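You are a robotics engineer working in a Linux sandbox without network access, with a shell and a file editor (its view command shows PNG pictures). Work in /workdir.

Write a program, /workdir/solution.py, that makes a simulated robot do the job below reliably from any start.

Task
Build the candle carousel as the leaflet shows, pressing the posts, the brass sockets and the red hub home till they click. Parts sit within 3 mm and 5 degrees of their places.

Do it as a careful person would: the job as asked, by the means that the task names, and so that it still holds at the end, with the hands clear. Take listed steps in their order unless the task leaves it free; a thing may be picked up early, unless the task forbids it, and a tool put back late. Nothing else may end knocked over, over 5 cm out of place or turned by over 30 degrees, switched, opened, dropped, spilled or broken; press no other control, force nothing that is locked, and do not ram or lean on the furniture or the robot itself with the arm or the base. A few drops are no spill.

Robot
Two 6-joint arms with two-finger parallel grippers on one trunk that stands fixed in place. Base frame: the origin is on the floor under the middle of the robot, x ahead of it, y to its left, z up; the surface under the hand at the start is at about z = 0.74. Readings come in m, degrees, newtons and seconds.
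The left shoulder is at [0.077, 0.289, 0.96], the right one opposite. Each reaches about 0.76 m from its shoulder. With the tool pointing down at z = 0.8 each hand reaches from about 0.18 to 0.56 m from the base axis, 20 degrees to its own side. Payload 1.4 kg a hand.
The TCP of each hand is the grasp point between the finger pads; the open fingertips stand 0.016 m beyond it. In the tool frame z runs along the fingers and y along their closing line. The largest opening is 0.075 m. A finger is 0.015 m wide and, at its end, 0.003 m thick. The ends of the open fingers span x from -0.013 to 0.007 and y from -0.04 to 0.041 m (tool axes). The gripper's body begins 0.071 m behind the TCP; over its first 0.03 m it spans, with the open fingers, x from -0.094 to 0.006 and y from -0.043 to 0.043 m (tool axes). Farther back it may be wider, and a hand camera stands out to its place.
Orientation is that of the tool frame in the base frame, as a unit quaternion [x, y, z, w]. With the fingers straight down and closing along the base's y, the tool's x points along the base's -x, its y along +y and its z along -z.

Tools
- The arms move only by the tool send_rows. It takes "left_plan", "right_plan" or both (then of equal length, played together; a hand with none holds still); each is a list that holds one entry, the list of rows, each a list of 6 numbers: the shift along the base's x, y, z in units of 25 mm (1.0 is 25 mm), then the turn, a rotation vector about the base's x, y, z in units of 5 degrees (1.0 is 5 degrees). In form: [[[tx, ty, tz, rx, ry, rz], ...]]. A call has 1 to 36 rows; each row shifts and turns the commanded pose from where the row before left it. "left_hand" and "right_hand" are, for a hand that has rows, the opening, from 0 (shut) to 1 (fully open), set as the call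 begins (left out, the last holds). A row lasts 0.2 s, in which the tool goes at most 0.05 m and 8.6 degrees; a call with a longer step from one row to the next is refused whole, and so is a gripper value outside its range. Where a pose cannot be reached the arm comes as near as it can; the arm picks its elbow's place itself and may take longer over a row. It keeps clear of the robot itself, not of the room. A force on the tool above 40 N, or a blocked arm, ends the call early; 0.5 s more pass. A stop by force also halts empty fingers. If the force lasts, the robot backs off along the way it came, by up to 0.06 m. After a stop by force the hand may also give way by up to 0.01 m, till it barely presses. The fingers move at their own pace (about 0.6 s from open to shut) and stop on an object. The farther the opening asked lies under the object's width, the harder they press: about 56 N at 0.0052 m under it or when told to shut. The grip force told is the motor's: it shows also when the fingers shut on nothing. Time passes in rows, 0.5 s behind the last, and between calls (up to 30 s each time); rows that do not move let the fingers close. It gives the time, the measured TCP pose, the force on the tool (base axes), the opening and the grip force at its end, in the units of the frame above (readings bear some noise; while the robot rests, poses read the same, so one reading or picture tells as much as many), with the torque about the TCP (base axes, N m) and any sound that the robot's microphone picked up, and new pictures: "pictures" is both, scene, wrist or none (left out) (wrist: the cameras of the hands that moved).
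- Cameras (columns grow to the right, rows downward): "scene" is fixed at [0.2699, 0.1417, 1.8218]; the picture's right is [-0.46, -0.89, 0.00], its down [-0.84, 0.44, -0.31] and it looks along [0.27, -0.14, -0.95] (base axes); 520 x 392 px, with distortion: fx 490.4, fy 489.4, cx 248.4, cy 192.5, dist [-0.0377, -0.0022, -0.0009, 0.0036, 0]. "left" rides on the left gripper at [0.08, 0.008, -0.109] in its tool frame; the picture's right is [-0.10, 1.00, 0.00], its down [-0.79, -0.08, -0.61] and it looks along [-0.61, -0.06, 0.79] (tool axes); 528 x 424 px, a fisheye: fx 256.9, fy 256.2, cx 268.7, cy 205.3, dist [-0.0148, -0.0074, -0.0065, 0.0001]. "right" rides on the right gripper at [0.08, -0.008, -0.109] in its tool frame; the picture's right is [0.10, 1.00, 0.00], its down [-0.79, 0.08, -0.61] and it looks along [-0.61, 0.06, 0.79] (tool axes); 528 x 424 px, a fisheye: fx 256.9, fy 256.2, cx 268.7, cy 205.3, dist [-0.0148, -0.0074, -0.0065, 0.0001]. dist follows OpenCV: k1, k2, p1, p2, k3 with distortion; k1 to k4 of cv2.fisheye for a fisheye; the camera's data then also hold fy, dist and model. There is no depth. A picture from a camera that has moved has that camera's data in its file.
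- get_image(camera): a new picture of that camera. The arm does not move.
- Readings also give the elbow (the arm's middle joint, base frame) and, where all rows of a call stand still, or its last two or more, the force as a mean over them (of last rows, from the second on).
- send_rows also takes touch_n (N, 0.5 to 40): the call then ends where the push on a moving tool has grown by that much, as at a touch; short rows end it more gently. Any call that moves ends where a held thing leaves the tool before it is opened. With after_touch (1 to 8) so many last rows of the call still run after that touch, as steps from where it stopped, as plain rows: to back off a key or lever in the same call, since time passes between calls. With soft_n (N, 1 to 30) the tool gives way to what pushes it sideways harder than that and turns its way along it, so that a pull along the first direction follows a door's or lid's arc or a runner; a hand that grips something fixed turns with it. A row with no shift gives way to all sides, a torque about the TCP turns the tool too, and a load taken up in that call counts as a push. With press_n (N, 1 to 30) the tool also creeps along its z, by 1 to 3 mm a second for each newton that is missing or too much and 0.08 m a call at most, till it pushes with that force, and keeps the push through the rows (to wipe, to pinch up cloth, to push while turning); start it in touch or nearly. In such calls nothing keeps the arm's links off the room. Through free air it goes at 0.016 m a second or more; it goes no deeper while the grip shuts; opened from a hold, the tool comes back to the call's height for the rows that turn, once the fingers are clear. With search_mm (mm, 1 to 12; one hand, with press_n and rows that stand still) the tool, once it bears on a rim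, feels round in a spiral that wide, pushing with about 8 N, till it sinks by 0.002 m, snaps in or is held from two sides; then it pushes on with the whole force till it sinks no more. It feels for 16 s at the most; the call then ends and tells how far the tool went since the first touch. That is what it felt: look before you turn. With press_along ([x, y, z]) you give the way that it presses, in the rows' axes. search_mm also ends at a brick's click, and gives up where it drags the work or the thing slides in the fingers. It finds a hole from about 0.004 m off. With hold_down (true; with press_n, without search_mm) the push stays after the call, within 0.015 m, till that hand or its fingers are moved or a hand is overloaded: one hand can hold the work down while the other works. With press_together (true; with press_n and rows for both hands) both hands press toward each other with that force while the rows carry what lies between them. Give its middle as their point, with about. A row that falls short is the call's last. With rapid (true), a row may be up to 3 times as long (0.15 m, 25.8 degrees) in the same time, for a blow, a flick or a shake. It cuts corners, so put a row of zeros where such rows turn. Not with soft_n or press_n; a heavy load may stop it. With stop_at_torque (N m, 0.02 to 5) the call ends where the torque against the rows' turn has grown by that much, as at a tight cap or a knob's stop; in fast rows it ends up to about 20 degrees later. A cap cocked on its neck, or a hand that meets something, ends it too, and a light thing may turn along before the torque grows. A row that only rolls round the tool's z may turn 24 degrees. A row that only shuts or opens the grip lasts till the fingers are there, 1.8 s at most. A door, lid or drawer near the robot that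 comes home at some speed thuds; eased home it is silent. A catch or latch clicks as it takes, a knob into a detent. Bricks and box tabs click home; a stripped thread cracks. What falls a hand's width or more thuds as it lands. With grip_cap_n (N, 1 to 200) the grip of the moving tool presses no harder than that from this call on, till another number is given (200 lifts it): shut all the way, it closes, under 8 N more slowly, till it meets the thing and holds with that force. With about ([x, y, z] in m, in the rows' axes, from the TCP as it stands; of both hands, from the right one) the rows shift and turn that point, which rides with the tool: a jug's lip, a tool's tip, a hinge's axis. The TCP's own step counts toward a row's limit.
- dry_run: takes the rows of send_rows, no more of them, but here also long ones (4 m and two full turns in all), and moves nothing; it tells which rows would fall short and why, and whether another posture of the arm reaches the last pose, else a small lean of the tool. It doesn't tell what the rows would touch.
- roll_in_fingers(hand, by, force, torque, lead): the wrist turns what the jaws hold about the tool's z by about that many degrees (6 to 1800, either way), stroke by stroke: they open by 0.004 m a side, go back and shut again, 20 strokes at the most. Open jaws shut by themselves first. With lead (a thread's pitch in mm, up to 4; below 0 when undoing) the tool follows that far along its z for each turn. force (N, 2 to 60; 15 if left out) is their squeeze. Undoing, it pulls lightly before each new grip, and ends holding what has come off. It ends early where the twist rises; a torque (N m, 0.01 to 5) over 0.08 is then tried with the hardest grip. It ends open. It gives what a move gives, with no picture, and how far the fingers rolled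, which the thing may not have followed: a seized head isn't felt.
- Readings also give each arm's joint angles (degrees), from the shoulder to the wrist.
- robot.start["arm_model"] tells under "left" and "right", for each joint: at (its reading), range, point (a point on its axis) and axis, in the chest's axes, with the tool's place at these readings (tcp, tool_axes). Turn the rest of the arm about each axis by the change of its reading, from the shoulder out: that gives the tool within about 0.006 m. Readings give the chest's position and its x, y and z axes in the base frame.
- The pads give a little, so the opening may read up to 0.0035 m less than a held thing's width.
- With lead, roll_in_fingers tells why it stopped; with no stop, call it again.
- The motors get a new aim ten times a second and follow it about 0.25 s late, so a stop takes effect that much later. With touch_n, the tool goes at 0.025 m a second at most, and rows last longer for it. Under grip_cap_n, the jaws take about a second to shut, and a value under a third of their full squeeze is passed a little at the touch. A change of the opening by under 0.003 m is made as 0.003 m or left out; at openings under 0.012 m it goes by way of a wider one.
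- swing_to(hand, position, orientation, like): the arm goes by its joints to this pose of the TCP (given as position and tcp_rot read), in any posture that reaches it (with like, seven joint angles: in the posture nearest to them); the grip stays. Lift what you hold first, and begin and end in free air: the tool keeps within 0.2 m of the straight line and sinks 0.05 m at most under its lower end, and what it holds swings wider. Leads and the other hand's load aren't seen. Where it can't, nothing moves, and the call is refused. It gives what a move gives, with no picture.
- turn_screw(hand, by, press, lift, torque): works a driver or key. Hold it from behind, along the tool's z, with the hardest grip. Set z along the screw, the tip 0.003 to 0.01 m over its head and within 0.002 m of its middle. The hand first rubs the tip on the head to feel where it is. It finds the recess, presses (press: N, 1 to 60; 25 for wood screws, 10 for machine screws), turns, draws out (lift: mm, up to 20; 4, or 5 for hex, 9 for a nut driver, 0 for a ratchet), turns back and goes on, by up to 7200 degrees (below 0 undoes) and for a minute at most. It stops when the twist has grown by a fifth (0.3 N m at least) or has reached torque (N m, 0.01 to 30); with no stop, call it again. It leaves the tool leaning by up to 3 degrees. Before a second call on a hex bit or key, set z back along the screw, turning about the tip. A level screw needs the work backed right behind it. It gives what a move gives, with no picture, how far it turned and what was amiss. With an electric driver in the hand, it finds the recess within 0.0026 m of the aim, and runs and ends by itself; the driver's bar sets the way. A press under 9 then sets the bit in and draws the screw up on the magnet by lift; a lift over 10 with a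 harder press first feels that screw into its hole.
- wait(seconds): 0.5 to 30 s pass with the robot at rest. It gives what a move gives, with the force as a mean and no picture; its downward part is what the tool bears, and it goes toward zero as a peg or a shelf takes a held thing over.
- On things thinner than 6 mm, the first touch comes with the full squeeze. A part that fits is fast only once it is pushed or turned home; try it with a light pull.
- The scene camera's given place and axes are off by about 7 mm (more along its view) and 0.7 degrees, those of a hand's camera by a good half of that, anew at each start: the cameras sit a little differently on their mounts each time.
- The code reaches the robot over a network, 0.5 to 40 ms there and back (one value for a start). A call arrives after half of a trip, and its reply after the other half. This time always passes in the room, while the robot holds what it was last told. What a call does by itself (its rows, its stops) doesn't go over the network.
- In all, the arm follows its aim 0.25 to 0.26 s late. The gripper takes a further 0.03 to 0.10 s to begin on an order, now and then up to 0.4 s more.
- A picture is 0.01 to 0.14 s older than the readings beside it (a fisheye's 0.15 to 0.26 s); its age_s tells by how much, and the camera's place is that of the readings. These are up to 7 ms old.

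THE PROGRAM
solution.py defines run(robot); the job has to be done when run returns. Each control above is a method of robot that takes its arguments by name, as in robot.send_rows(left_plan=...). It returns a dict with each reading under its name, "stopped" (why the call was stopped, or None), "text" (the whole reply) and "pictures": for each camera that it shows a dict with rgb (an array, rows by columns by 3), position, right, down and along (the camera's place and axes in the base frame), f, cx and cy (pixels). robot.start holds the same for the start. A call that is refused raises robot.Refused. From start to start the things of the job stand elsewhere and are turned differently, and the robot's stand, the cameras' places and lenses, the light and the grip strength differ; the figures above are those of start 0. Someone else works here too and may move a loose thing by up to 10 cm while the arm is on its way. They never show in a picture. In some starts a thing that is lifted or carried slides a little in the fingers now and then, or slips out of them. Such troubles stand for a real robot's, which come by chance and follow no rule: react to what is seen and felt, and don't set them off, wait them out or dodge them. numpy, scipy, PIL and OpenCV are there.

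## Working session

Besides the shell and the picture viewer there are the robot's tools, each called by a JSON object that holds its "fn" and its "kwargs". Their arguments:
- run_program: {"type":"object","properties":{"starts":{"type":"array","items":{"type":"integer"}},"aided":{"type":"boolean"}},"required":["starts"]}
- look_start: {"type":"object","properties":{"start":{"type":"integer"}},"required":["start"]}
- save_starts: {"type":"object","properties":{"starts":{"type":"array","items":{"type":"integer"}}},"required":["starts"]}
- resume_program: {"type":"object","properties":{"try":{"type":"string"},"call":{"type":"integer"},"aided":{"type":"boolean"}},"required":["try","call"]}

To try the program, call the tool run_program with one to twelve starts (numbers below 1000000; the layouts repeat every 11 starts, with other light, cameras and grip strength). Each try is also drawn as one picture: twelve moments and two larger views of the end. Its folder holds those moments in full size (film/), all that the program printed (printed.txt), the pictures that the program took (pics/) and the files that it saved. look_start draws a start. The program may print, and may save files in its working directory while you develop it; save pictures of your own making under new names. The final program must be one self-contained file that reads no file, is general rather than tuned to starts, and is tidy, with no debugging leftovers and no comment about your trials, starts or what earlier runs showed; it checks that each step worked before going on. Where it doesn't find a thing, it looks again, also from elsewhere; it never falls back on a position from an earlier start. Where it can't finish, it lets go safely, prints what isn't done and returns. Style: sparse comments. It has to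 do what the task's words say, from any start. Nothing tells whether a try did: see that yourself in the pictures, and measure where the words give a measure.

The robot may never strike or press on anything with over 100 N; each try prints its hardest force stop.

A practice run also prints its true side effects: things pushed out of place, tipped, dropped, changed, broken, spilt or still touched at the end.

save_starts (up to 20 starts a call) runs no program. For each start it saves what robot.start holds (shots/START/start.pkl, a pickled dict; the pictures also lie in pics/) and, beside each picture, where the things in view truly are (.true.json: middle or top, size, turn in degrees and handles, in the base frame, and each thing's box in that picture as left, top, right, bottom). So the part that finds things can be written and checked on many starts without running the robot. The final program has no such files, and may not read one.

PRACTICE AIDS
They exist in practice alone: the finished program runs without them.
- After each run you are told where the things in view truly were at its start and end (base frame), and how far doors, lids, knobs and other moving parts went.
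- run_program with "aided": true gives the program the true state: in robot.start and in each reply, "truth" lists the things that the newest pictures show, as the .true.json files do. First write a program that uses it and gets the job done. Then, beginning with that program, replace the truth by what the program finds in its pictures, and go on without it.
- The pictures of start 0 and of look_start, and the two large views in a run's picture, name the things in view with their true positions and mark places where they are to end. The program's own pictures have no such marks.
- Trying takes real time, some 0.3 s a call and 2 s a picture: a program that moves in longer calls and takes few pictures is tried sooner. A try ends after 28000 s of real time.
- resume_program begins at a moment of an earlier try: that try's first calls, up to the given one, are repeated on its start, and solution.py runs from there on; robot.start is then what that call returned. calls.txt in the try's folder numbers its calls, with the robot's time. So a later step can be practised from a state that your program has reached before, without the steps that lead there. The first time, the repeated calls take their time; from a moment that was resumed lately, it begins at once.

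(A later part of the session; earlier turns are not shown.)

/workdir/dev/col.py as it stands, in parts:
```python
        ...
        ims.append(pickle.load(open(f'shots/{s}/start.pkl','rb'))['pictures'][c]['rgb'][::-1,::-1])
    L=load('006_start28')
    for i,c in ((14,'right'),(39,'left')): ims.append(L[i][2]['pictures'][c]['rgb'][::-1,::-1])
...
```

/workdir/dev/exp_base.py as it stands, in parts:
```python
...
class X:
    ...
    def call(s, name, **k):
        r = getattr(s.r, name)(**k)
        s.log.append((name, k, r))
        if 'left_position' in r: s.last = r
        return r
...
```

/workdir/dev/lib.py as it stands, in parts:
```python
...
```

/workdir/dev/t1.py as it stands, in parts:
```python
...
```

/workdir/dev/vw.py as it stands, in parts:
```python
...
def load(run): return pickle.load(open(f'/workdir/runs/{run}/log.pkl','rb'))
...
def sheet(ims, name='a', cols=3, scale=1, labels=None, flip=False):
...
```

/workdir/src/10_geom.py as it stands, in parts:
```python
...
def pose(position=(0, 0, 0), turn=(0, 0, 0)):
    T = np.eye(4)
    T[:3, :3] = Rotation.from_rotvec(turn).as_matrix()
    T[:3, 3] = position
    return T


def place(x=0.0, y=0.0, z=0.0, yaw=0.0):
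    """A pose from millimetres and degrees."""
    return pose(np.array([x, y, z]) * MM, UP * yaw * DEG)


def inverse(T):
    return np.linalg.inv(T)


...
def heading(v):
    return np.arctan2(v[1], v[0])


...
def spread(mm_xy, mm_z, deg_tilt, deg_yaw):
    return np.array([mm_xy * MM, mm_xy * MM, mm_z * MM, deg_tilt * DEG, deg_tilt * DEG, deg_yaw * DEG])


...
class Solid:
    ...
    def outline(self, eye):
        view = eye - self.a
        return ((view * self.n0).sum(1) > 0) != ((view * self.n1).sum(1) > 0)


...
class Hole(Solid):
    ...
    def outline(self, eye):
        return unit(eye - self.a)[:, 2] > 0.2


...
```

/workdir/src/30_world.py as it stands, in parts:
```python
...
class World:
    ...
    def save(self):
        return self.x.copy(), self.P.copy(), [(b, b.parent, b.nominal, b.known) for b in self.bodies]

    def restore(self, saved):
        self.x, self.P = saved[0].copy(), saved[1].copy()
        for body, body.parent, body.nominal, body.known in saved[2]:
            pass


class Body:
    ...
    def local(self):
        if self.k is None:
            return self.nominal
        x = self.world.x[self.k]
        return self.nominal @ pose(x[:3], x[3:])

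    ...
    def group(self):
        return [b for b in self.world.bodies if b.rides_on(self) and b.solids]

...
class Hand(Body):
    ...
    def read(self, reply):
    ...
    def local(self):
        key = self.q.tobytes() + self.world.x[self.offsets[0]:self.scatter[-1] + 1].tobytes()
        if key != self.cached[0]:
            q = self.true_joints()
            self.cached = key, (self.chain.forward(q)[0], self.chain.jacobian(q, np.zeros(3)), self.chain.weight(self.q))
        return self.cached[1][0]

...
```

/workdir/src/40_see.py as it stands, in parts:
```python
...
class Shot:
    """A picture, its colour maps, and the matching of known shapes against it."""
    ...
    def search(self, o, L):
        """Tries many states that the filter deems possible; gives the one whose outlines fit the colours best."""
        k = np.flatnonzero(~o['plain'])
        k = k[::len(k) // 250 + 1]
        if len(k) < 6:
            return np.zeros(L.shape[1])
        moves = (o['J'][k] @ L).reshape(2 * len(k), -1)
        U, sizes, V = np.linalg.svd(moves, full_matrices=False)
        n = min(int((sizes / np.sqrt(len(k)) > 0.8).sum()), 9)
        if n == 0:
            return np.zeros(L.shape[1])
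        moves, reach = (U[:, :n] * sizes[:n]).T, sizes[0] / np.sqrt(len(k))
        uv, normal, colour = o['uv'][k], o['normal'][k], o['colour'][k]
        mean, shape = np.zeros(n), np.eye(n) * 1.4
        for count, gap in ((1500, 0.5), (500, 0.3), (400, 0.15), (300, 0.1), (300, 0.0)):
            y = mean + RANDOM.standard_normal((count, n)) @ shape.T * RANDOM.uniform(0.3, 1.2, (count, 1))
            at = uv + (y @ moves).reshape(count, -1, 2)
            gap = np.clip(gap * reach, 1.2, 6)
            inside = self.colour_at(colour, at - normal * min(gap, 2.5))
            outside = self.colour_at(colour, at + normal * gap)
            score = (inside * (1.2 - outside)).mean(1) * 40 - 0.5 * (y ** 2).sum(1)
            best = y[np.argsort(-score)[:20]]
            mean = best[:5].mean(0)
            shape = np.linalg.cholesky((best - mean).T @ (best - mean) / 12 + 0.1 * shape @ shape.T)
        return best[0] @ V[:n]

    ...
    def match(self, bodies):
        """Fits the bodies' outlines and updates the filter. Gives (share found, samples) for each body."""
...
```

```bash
                nearer = depth < first[k]
                first[k[nearer]], behind[k[nearer]] = depth[nearer], solid.colour or ''
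        if body.kind == 'hand' and body is not camera.parent:
            middles, radii = body.links(body.true_joints())
            along = rays @ (middles - eye).T
            inside = (along > 0) & (norm(middles - eye, axis=1) ** 2 - along ** 2 < radii ** 2)
            first = np.minimum(first, np.where(inside, along, np.inf).min(1))
    return first < distances - 2.5 * MM, behind


E
cat > dev/lib.py <<'E'
import glob, pickle, sys, os
sys.path.insert(0,'/workdir/dev')
from vw import *
for f in sorted(glob.glob('/workdir/src/[0-9]*.py')): exec(compile(open(f).read(),f,'exec'))
np.set_printoptions(precision=2,suppress=True,linewidth=190)
def overlay(shot,bodies,scale=2,rgb=None,wire=False):
    im=cv2.resize(shot.lens['rgb'],None,fx=scale,fy=scale,interpolation=cv2.INTER_CUBIC) if rgb is None else rgb
    P=lambda u:tuple(int(v) for v in np.round((np.array(u)+0.5)*scale-0.5))
    if wire:
        for b in bodies:
            for s in b.solids:
                k=s.outline(apply(inverse(b.pose()),shot.camera.pose()[:3,3]))
                for a,c in zip(s.a[k],s.b[k]):
                    uv,ok=shot.project(apply(b.pose(),np.linspace(a,c,8)))
                    for i in range(7):
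                        if ok[i] and ok[i+1]: cv2.line(im,P(uv[i]),P(uv[i+1]),(0,255,255),1)
        return im
    o=shot.outline(bodies)
    if o is None: return im
    off,m=shot.edges(o); w=(m*np.exp(-0.5*(off/0.9)**2)).sum(0)
    for u,a,pl in zip(o['uv'],w,o['plain']):
        cv2.circle(im,P(u),1 if scale>2 else 0,(0,255,255) if a>0.1 else (0,0,255) if pl else (255,0,255),-1)
    return im
def truth(r,name): return [t for t in r.get('truth',[]) if name in t['name']]
E
cat > dev/t1.py <<'E'
from lib import *
import time
SH=kit_shapes()
def build(S):
    w=World(); H={h:Hand(w,h,S) for h in ('left','right')}
    table=Body(w,'table',(),None,pose((0.5,0,TABLE)),spread(0,1.5,0.1,0))
    scene=Body(w,'camera',(),None,camera_pose(S['pictures']['scene']),spread(6,10,0.7,0.7))
    B={k:Body(w,k,SH[k],table,sd=np.zeros(6)) for k in ('base','tray','rack','turntable','hub','bar')}
    for b in B.values(): b.known=False
    for k,v in TRAY_PLACES.items():
        for p in v: Body(w,k,SH[k],B['tray'],place(*p),spread(0.4,0.3,1,0))
    for p in RACK_PLACES: Body(w,'vane',SH['vane'],B['rack'],place(*p)@pose(turn=(0,2*DEG,0)),spread(0.4,0.3,1,1.5))
    return w,H,table,scene,B
REG=dict(base=((0.33,0.66,-0.2,0.12),[0]),tray=((0.42,0.7,-0.5,-0.2),np.arange(-40,41,3)),rack=((0.2,0.55,0.1,0.42),np.arange(-48,49,3)),turntable=((0.4,0.72,0.0,0.35),[0]),hub=((0.38,0.7,0.15,0.46),[0]),bar=((0.25,0.55,-0.45,-0.12),np.arange(-90,90,5)))
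PER=dict(base=360,turntable=120,hub=60)
def locate(w,shot,table,b):
    out=[]; sv=w.save()
    for sc,T in shot.candidates(b,place(z=740),*REG[b.kind])[:1]:
        b.put(table,inverse(table.pose())@T,spread(5,0.2,0.1,0 if b.kind in PER else 4))
        s2=w.save(); r=shot.match(b.group())
        if b.kind in PER:
            t,d=shot.hole_turn(b,PER[b.kind]); T=b.local()@place(yaw=t); w.restore(s2); b.put(table,T,spread(4,0.2,0.1,4)); r=shot.match(b.group())
        out.append((sc,r))
    return out
if __name__=='__main__':
  ims=[]
  for s in map(int,sys.argv[1:]):
    S=pickle.load(open(f'shots/{s}/start.pkl','rb')); t=time.time()
    w,H,table,scene,B=build(S); shot=Shot(scene,S['pictures']['scene']); print('build',time.time()-t)
    for k,b in B.items():
        t=time.time(); (sc,r),=locate(w,shot,table,b); T=b.pose()
        print(s,k,'%.2f'%sc,np.array(r)[:,0],T[:3,3]*1000,'%.0f'%(heading(T[:3,0])/DEG),'t %.2f'%(time.time()-t))
    im=overlay(shot,[b for b in w.bodies if b.rides_on(table)]); ims.append(overlay(shot,[b for b in w.bodies if b.kind in('hand','finger')],rgb=im,wire=True))
  sheet(ims,'a',2,0.85)
E
export OMP_NUM_THREADS=1; python3 dev/t1.py 0 2 6 8
```

```text
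build 0.0901331901550293
0 base 0.62 [0.86] [488.39 -54.11 739.95] -0 t 0.43
0 tray 0.69 [0.84 0.88 0.86 0.92 0.92 0.91 0.89 0.89 0.84 0.87 0.84 0.81] [ 562.72 -357.53  740.18] 0 t 1.88
0 rack 0.58 [0.9  0.   0.87 0.85 0.87 0.86 0.87] [404.73 233.92 739.95] -13 t 0.72
0 turntable 0.87 [0.91] [608.04 161.5  739.98] 53 t 0.30
0 hub 0.94 [0.88] [613.18 320.48 740.02] 7 t 0.23
0 bar 1.00 [0.92] [ 387.23 -330.43  739.99] -10 t 0.71
build 0.07865238189697266
2 base 0.72 [0.83] [538.94 -31.77 739.96] 1 t 0.32
2 tray 0.56 [0.81 0.85 0.75 0.91 0.92 0.92 0.88 0.9  0.84 0.22 0.   0.47] [ 568.07 -364.31  740.1 ] 7 t 1.97
2 rack 0.64 [0.86 0.86 0.82 0.84 0.83 0.83 0.81] [385.55 265.29 739.94] -6 t 0.72
2 turntable 0.84 [0.89] [624.75 185.54 740.  ] 50 t 0.27
2 hub 0.70 [0.67] [577.95 370.13 739.97] 1 t 0.18
2 bar 0.39 [0.91] [ 368.48 -271.08  739.94] -26 t 0.69
build 0.08224105834960938
6 base 0.20 [0.23] [411.5   77.18 740.03] 116 t 0.30
6 tray 0.32 [0.61 0.88 0.85 0.34 0.9  0.91 0.88 0.85 0.74 0.11 0.59 0.71] [ 570.5  -342.96  740.  ] 8 t 1.90
6 rack 0.43 [0.7  0.52 0.54 0.78 0.76 0.8  0.82] [357.94 278.12 740.35] 7 t 0.71
6 turntable 0.70 [0.86] [596.35 202.21 740.  ] -60 t 0.29
6 hub 0.78 [0.92] [519.98 383.41 740.05] 1 t 0.23
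6 bar 0.23 [0.] [ 309. -310.  740.] -0 t 0.77
build 0.11169052124023438
8 base 0.51 [0.85] [533.81 -29.68 739.95] -3 t 0.35
8 tray 0.70 [0.87 0.89 0.89 0.92 0.93 0.92 0.91 0.89 0.89 0.9  0.91 0.89] [ 547.16 -326.76  739.91] 6 t 1.87
8 rack 0.49 [0.84 0.58 0.87 0.84 0.86 0.85 0.86] [335.3  269.63 739.93] 10 t 0.70
8 turntable 0.87 [0.92] [558.07 180.8  739.95] 58 t 0.28
8 hub 0.90 [0.85] [622.93 292.63 740.01] 18 t 0.18
8 bar 0.99 [0.92] [ 394.38 -324.49  739.98] -0 t 0.67
```

View /workdir/view/a.png

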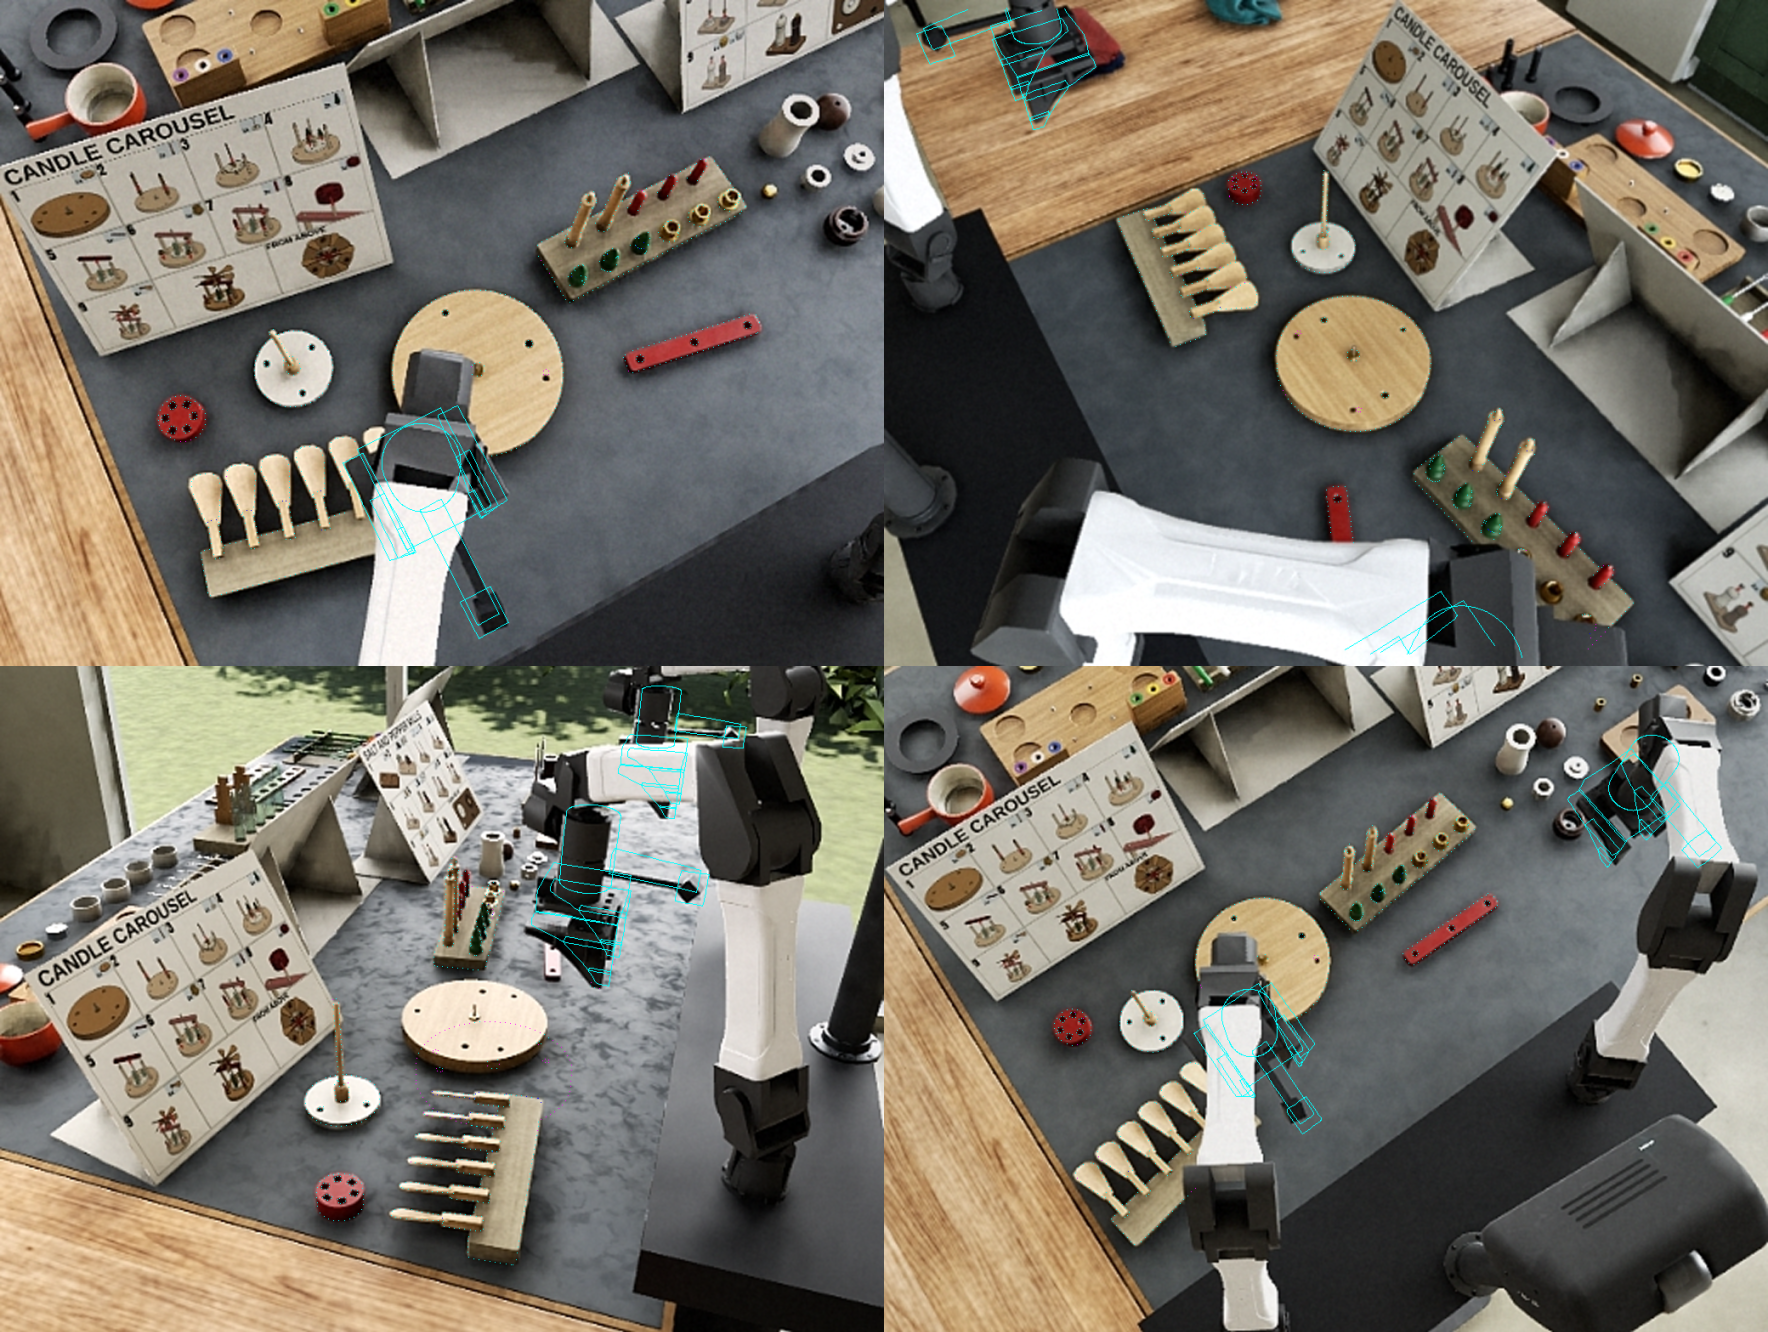

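```bash
cd /workdir; cat > dev/t2.py <<'E'
from t1 import *
L=load('006_start28'); S=L[0][2]
w,H,table,scene,B=build(S)
tr=lambda r,n:truth(r,n)[0]
def setb(k,c,yaw,sd=3): B[k].put(table,inverse(table.pose())@place(c[0]*1000,c[1]*1000,740,yaw),spread(sd,0.2,0.1,3))
t=tr(S,'base'); setb('base',t['centre'],t['yaw']+90)
t=tr(S,'turntable'); setb('turntable',t['centre'],t['yaw']+90+180)
t=tr(S,'bar'); setb('bar',t['centre'],t['yaw']+90)
shot=Shot(scene,S['pictures']['scene'])
for k in ('turntable','tray','rack','hub'): locate(w,shot,table,B[k])
REC=[]
for i,(n,kw,r) in enumerate(L):
    if 'left_position' in r:
        for h in H.values(): h.read(r)
    if i==25: B['base'].known=False
    if i==27: t=truth(L[39][2],'base')[0]; print(t); setb('base',t['centre'],t['yaw']+90)
    for c,p in r.get('pictures',{}).items():
        if c=='scene' or i in (3,4,5,6,28,29,30,31): continue
        t0=time.time(); shot=Shot(H[c].camera,p); line=''
        for k in sorted(B,key=lambda k:norm(B[k].pose()[:3,3]-H[c].pose()[:3,3])/(2 if k=='base' else 1)):
            if not B[k].known or norm(B[k].pose()[:3,3]-H[c].pose()[:3,3])>0.36: continue
            sv=w.save(); res=np.array(shot.match(B[k].group())); n=res[:,1].sum(); q=res[:,0]@res[:,1]/(n+1e-9)
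            if n<25 or q<0.5: w.restore(sv)
            if n>=25: line+=' %s %.2f/%d/%.1f'%(k,q,n,shot.surprise)
        print(i,c,line,'t%.1f'%(time.time()-t0))
        REC.append((i,c,w.x.copy(),[(b.nominal,b.known) for b in w.bodies],{h:(H[h].q,H[h].play) for h in H}))
for h in H.values(): print(h.side,w.x[h.offsets]/DEG,(w.x[h.sags]+h.SAG)/DEG,w.x[h.camera.k]*[1e3,1e3,1e3,57,57,57])
for k,b in B.items(): print(k,b.pose()[:3,3]*1000,heading(b.pose()[:3,0])/DEG)
for b in B['tray'].group()[1:]+B['rack'].group()[1:]: print(b.kind,b.local()[:3,3]*1000,w.x[b.k][3:]/DEG)
print([(t['name'],t['centre'],t['yaw']) for t in S['truth']])
pickle.dump(REC,open('dev/rec.pkl','wb'))
E
cat > dev/t3.py <<'E'
from t1 import *
L=load('006_start28'); S=L[0][2]
w,H,table,scene,B=build(S); REC=pickle.load(open('dev/rec.pkl','rb'))
def at(i,c=None):
    _,c,w.x,nom,qs=[r for r in REC if r[0]==i][0]
    for b,(n,k) in zip(w.bodies,nom): b.nominal,b.known=n,k
    for h in H: H[h].q,H[h].play=qs[h]
    return Shot(H[c].camera,L[i][2]['pictures'][c])
def crop(shot,bodies,im,scale,size):
    o=shot.outline(bodies); c=((o['uv'].min(0)+o['uv'].max(0))/2*scale).astype(int); c=np.clip(c,size//2,np.array(im.shape[1::-1])-size//2)
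    return im[c[1]-size//2:c[1]+size//2,c[0]-size//2:c[0]+size//2]
if __name__=='__main__':
    ims=[];lab=[]
    for a in sys.argv[1:]:
        i,k,sc=a.split(':'); shot=at(int(i)); sc=int(sc); bs=[b for b in w.bodies if b.kind in k.split(',')]
        if k=='finger': bs=[b for b in bs if b.parent is shot.camera.parent]; ims.append(overlay(shot,bs,sc,wire=True)[-600:,230:830]); lab.append(a); continue
        ims.append(crop(shot,bs,overlay(shot,bs,sc),sc,600)); lab.append(a)
    sheet(ims,'a',3,1,lab,flip=True)
E
export OMP_NUM_THREADS=1; python3 dev/t2.py
```

```text
0 right  bar 0.92/74/1.4 t0.1
0 left  base 0.78/134/1.1 rack 0.82/360/3.5 t0.3
1 left  rack 0.82/404/3.1 hub 0.91/100/0.5 t0.2
2 right  bar 0.84/140/0.9 tray 0.85/278/3.2 t0.3
7 right  bar 0.84/141/1.3 tray 0.85/273/2.3 t0.2
8 right  bar 0.91/178/2.0 base 0.81/133/1.9 tray 0.81/160/3.2 t0.3
9 right  bar 0.89/168/3.6 base 0.87/71/2.3 tray 0.86/334/5.2 t0.3
10 right  bar 0.88/168/1.4 tray 0.79/361/2.9 t0.3
11 right  bar 0.90/187/3.0 base 0.72/58/0.8 tray 0.82/371/4.8 t0.3
12 right  bar 0.91/165/2.9 tray 0.86/450/2.5 t0.3
13 right  tray 0.85/623/4.4 t0.3
14 right  tray 0.86/554/3.9 bar 0.88/43/2.0 t0.3
15 right  tray 0.84/673/4.0 t0.2
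16 right  tray 0.82/483/2.4 t0.2
17 right  tray 0.83/629/4.2 t0.2
18 right  tray 0.87/676/2.4 t0.2
19 right  base 0.82/130/1.7 bar 0.90/71/1.0 tray 0.82/606/2.8 t0.3
20 right  tray 0.79/718/4.2 base 0.89/77/0.5 t0.3
21 right  base 0.92/26/1.1 bar 0.90/75/2.3 tray 0.77/534/2.5 t0.2
22 right  base 0.91/91/0.9 tray 0.84/515/1.5 t0.2
23 right  base 0.92/36/0.5 tray 0.84/233/2.0 t0.2
24 right  base 0.79/178/1.5 bar 0.91/37/0.9 tray 0.86/356/0.7 t0.2
25 right  tray 0.89/73/0.7 t0.2
26 right  turntable 0.68/31/1.5 rack 0.68/161/4.4 t0.2
{'name': 'carousel base', 'centre': [0.39, -0.07, 0.765], 'size': [0.224, 0.224, 0.05], 'yaw': -85.0, 'tilt': 0, 'foot_top_z': [0.74, 0.79]}
27 right  base 0.81/149/3.0 tray 0.85/258/0.9 t0.2
32 left  rack 0.85/404/2.5 hub 0.90/100/0.8 t0.2
33 left  base 0.51/176/3.1 turntable 0.85/180/1.7 t0.3
34 left  base 0.47/144/1.0 t0.2
35 right  base 0.81/148/0.9 tray 0.85/262/0.9 t0.2
36 left  base 0.48/144/0.9 t0.2
37 right  base 0.82/113/1.3 t0.1
39 left  base 0.62/122/2.2 bar 0.58/70/1.4 tray 0.70/162/1.4 t0.3
40 left  base 0.60/179/3.0 rack 0.82/132/1.8 turntable 0.78/164/1.6 t0.3
41 left  base 0.43/153/1.6 rack 0.79/430/6.1 turntable 0.68/47/1.3 hub 0.89/127/0.9 t0.3
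42 left  rack 0.80/475/8.7 base 0.44/84/2.8 turntable 0.76/210/4.3 t0.3
43 left  rack 0.63/525/4.5 turntable 0.70/75/0.7 hub 0.83/35/1.6 t0.3
44 left  rack 0.75/505/3.9 hub 0.81/114/2.1 turntable 0.63/82/1.0 t0.3
45 left  rack 0.78/565/4.6 hub 0.92/35/0.7 turntable 0.67/47/0.7 t0.3
46 left  rack 0.62/470/7.5 hub 0.88/152/1.1 turntable 0.45/47/1.4 t0.3Traceback (most recent call last):
  File "/workdir/dev/t2.py", line 22, in <module>
    sv=w.save(); res=np.array(shot.match(B[k].group())); n=res[:,1].sum(); q=res[:,0]@res[:,1]/(n+1e-9)
                              ~~~~~~~~~~^^^^^^^^^^^^^^
  File "/workdir/src/40_see.py", line 148, in match
    y = self.search(o, L)
  File "/workdir/src/40_see.py", line 103, in search
    U, sizes, V = np.linalg.svd(moves, full_matrices=False)
                  ~~~~~~~~~~~~~^^^^^^^^^^^^^^^^^^^^^^^^^^^^
    u, s, vh = gufunc(a, signature=signature)
               ~~~~~~^^^^^^^^^^^^^^^^^^^^^^^^
    raise LinAlgError("SVD did not converge")
numpy.linalg.LinAlgError: SVD did not converge
```

```bash
cd /workdir; python3 - <<'E'
s=open('src/40_see.py').read()
s=s.replace("""        U, sizes, V = np.linalg.svd(moves, full_matrices=False)
        n = min(int((sizes / np.sqrt(len(k)) > 0.8).sum()), 9)
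        if n == 0:
            return np.zeros(L.shape[1])
        moves, reach = (U[:, :n] * sizes[:n]).T, sizes[0] / np.sqrt(len(k))
""","""        squares, V = np.linalg.eigh(moves.T @ moves / len(k))
        n = min(int((squares > 0.6).sum()), 9)
        if n == 0:
            return np.zeros(L.shape[1])
        V, reach = V[:, -n:].T, np.sqrt(squares[-1])
        moves = V @ moves.T
""").replace("return best[0] @ V[:n]","return best[0] @ V")
open('src/40_see.py','w').write(s)
E
export OMP_NUM_THREADS=1; python3 dev/t2.py | tail -38; python3 dev/t3.py 24:base:2 33:base:2 39:base:2 41:base:2 14:tray,socket,tree,candle:2 20:post:3
```

```text
44 left  rack 0.75/506/4.2 hub 0.81/114/2.3 turntable 0.63/82/1.0 t0.3
45 left  rack 0.78/565/4.6 hub 0.92/35/0.7 turntable 0.68/47/0.7 t0.3
46 left  rack 0.62/470/7.4 hub 0.88/152/1.0 turntable 0.45/47/1.4 t0.3
47 left  rack 0.78/534/5.6 hub 0.90/179/1.2 turntable 0.67/49/1.0 t0.3
48 left  rack 0.61/377/3.2 turntable 0.80/142/0.9 hub 0.68/89/1.4 t0.4
49 left  hub 0.89/198/2.3 turntable 0.79/199/1.5 rack 0.86/153/3.4 t0.3
50 left  hub 0.90/278/2.8 turntable 0.76/269/2.9 t0.2
51 left  hub 0.87/311/2.7 turntable 0.72/268/2.6 t0.2
52 left  turntable 0.78/240/1.9 base 0.68/33/0.4 hub 0.90/186/1.2 rack 0.80/196/3.2 t0.4
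53 left  turntable 0.82/202/1.4 hub 0.91/109/0.7 t0.3
54 left  turntable 0.88/159/0.8 t0.2
55 left  rack 0.84/414/1.9 hub 0.91/103/0.7 t0.2
left [ 0.53  0.05 -0.56  1.33  0.76  1.15] [-0.    0.06  0.01  0.35  0.15  0.  ] [ 1.7   0.25 -6.42 -0.04 -0.26 -0.29]
right [-0.92 -0.09  0.27  1.15 -1.45 -3.08] [-0.    0.05  0.    0.35  0.42  0.  ] [ 1.63 -4.65 -3.5   0.12 -0.03 -0.18]
base [382.78 -72.84 740.57] 4.442609067844099
tray [ 550.15 -359.45  738.28] 7.1393964433473975
rack [346.86 261.94 740.82] 6.043324533714724
turntable [581.72 190.43 739.21] 57.702441417982634
hub [510.02 364.78 739.7 ] 1.2132275089943299
bar [ 388.83 -318.84  737.8 ] 11.881685284580689
post [ 27.05 100.15  19.1 ] [-0.05  0.04  0.  ]
post [27.04 50.05 19.  ] [-0.01  0.06 -0.  ]
candle [26.56 -0.06  6.82] [ 0.26  0.57 -0.  ]
candle [ 26.61 -50.2    6.76] [0.35 0.61 0.  ]
candle [  26.57 -100.35    6.3 ] [ 0.6  1.3 -0. ]
tree [-25.03 125.56  21.61] [ 0.39 -0.52  0.  ]
tree [-25.07  75.47  21.58] [ 0.55 -0.57 -0.  ]
tree [-24.84  25.23  21.62] [ 0.74 -1.31  0.  ]
socket [-25.18 -24.95  20.98] [ 0.01 -0.56 -0.  ]
socket [-25.14 -75.27  20.8 ] [-0.1  -0.03  0.  ]
socket [ -25.16 -125.6    20.52] [ 0.06  0.24 -0.  ]
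vane [   1.37 -112.8    25.86] [-0.08  1.73 -0.56]
vane [  1.3  -67.7   25.84] [-1.08  1.44 -0.37]
vane [  1.33 -22.77  25.85] [-2.19  1.3  -0.2 ]
vane [ 0.41 22.02 26.05] [-3.2   0.55  0.08]
vane [ 0.83 67.29 25.85] [-1.41  0.97 -0.09]
vane [  1.16 112.38  25.96] [-1.6   0.55  0.36]
[('carousel base', [0.464, -0.04, 0.765], -84.0), ('turntable', [0.586, 0.194, 0.825], -92.0), ('fir tree', [0.517, -0.234, 0.785], 8.0), ('small candle', [0.585, -0.351, 0.782], 8.0), ('fir tree', [0.523, -0.284, 0.785], 8.0), ('small candle', [0.592, -0.401, 0.782], 8.0), ('fir tree', [0.53, -0.333, 0.785], 8.0), ('small candle', [0.598, -0.45, 0.782], 8.0), ('cross bar', [0.397, -0.315, 0.746], -78.0), ('vane', [0.388, 0.38, 0.766], 6.0), ('vane', [0.393, 0.336, 0.766], 6.0), ('vane', [0.398, 0.291, 0.766], 6.0), ('vane', [0.403, 0.246, 0.766], 6.0), ('vane', [0.409, 0.201, 0.766], 6.0), ('vane', [0.414, 0.157, 0.766], 6.0), ('turned post', [0.571, -0.252, 0.828], 8.0)]
```

View /workdir/view/a.png

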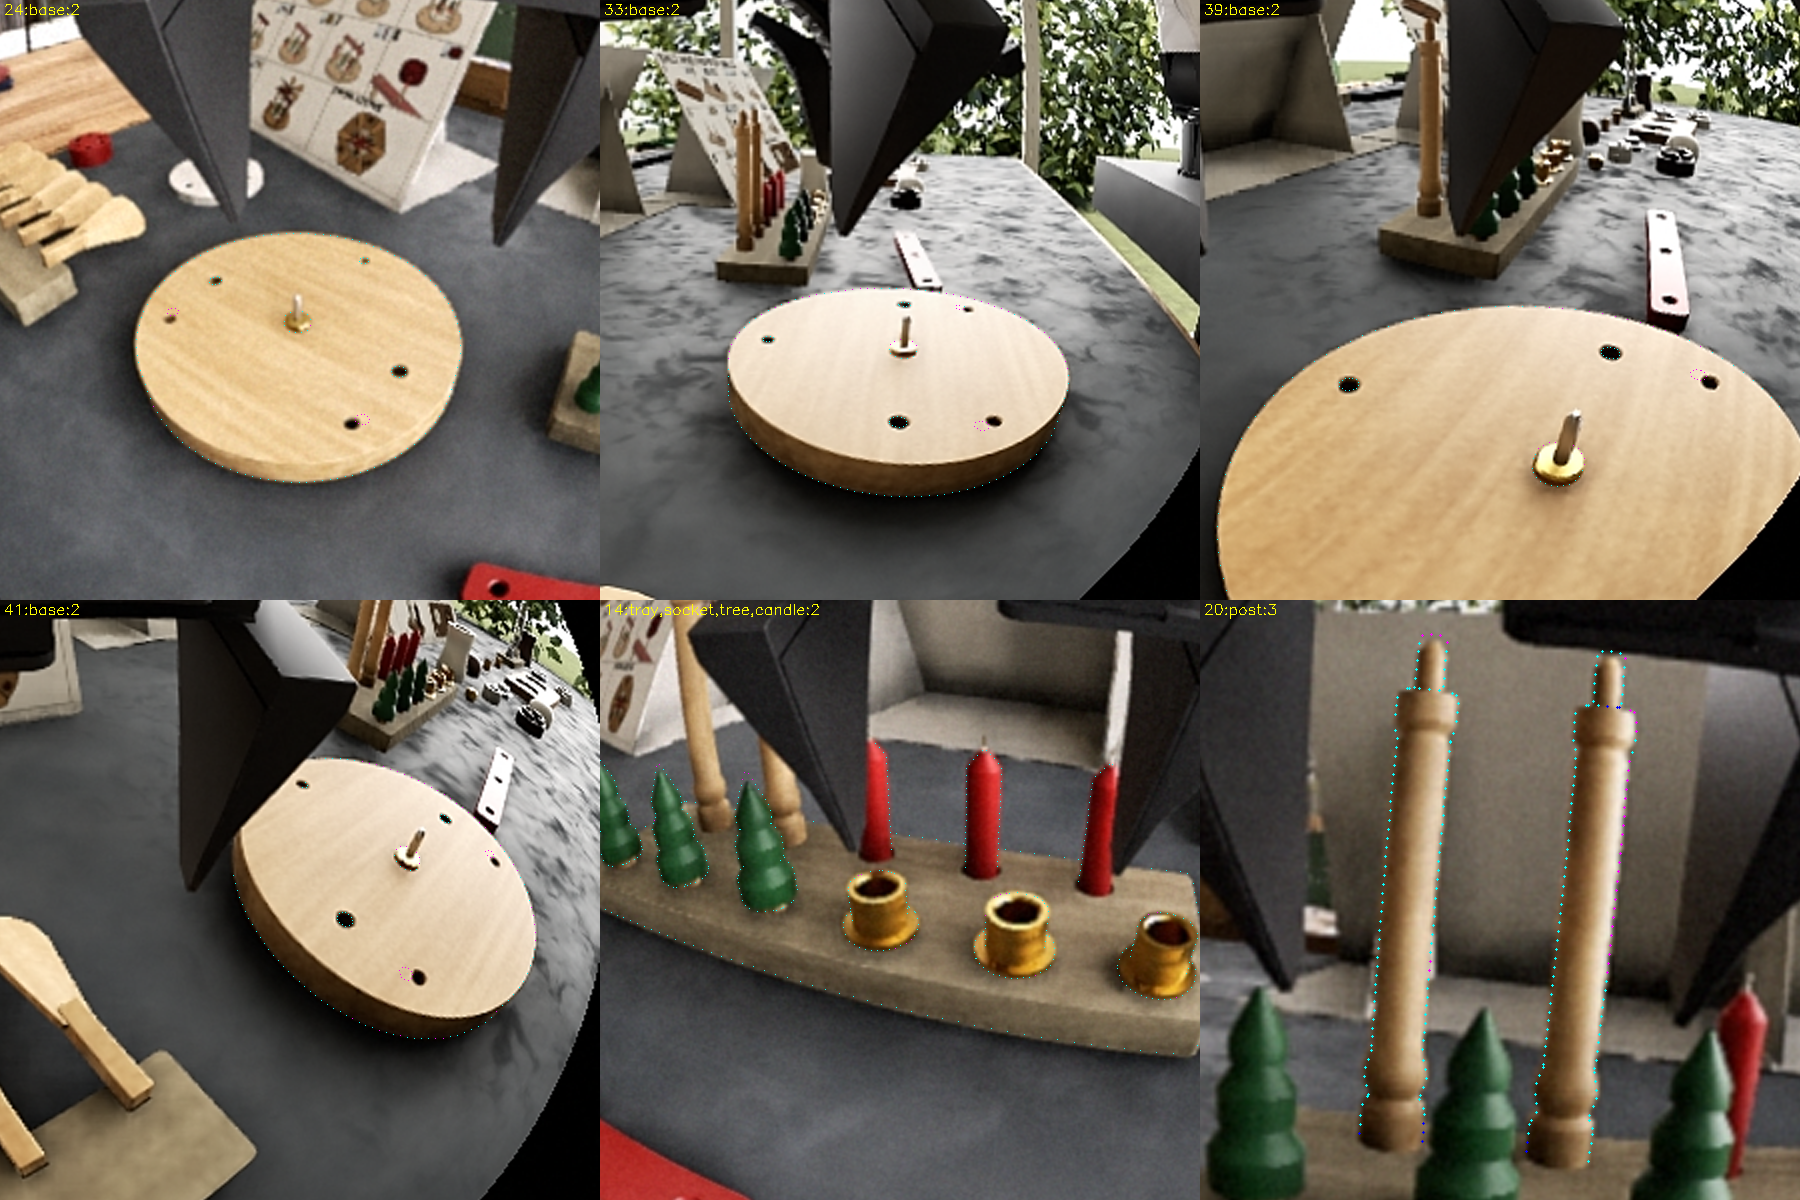

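```bash
cd /workdir; export OMP_NUM_THREADS=1; python3 dev/t3.py 15:socket:4 17:tree:4 18:candle:4 43:vane:2 46:vane:2 47:vane:2 51:hub:4 51:turntable:2 11:bar:2; python3 - <<'E'
import pickle
S=pickle.load(open('/workdir/shots/0/start.pkl','rb'))
import json,glob
seen=set()
for t in json.load(open(glob.glob('/workdir/shots/0/pics/*scene*.true.json')[0])):
    if isinstance(t,dict) and t['name'] not in seen: seen.add(t['name']); print(t)
E
```

```text
(no output)
```

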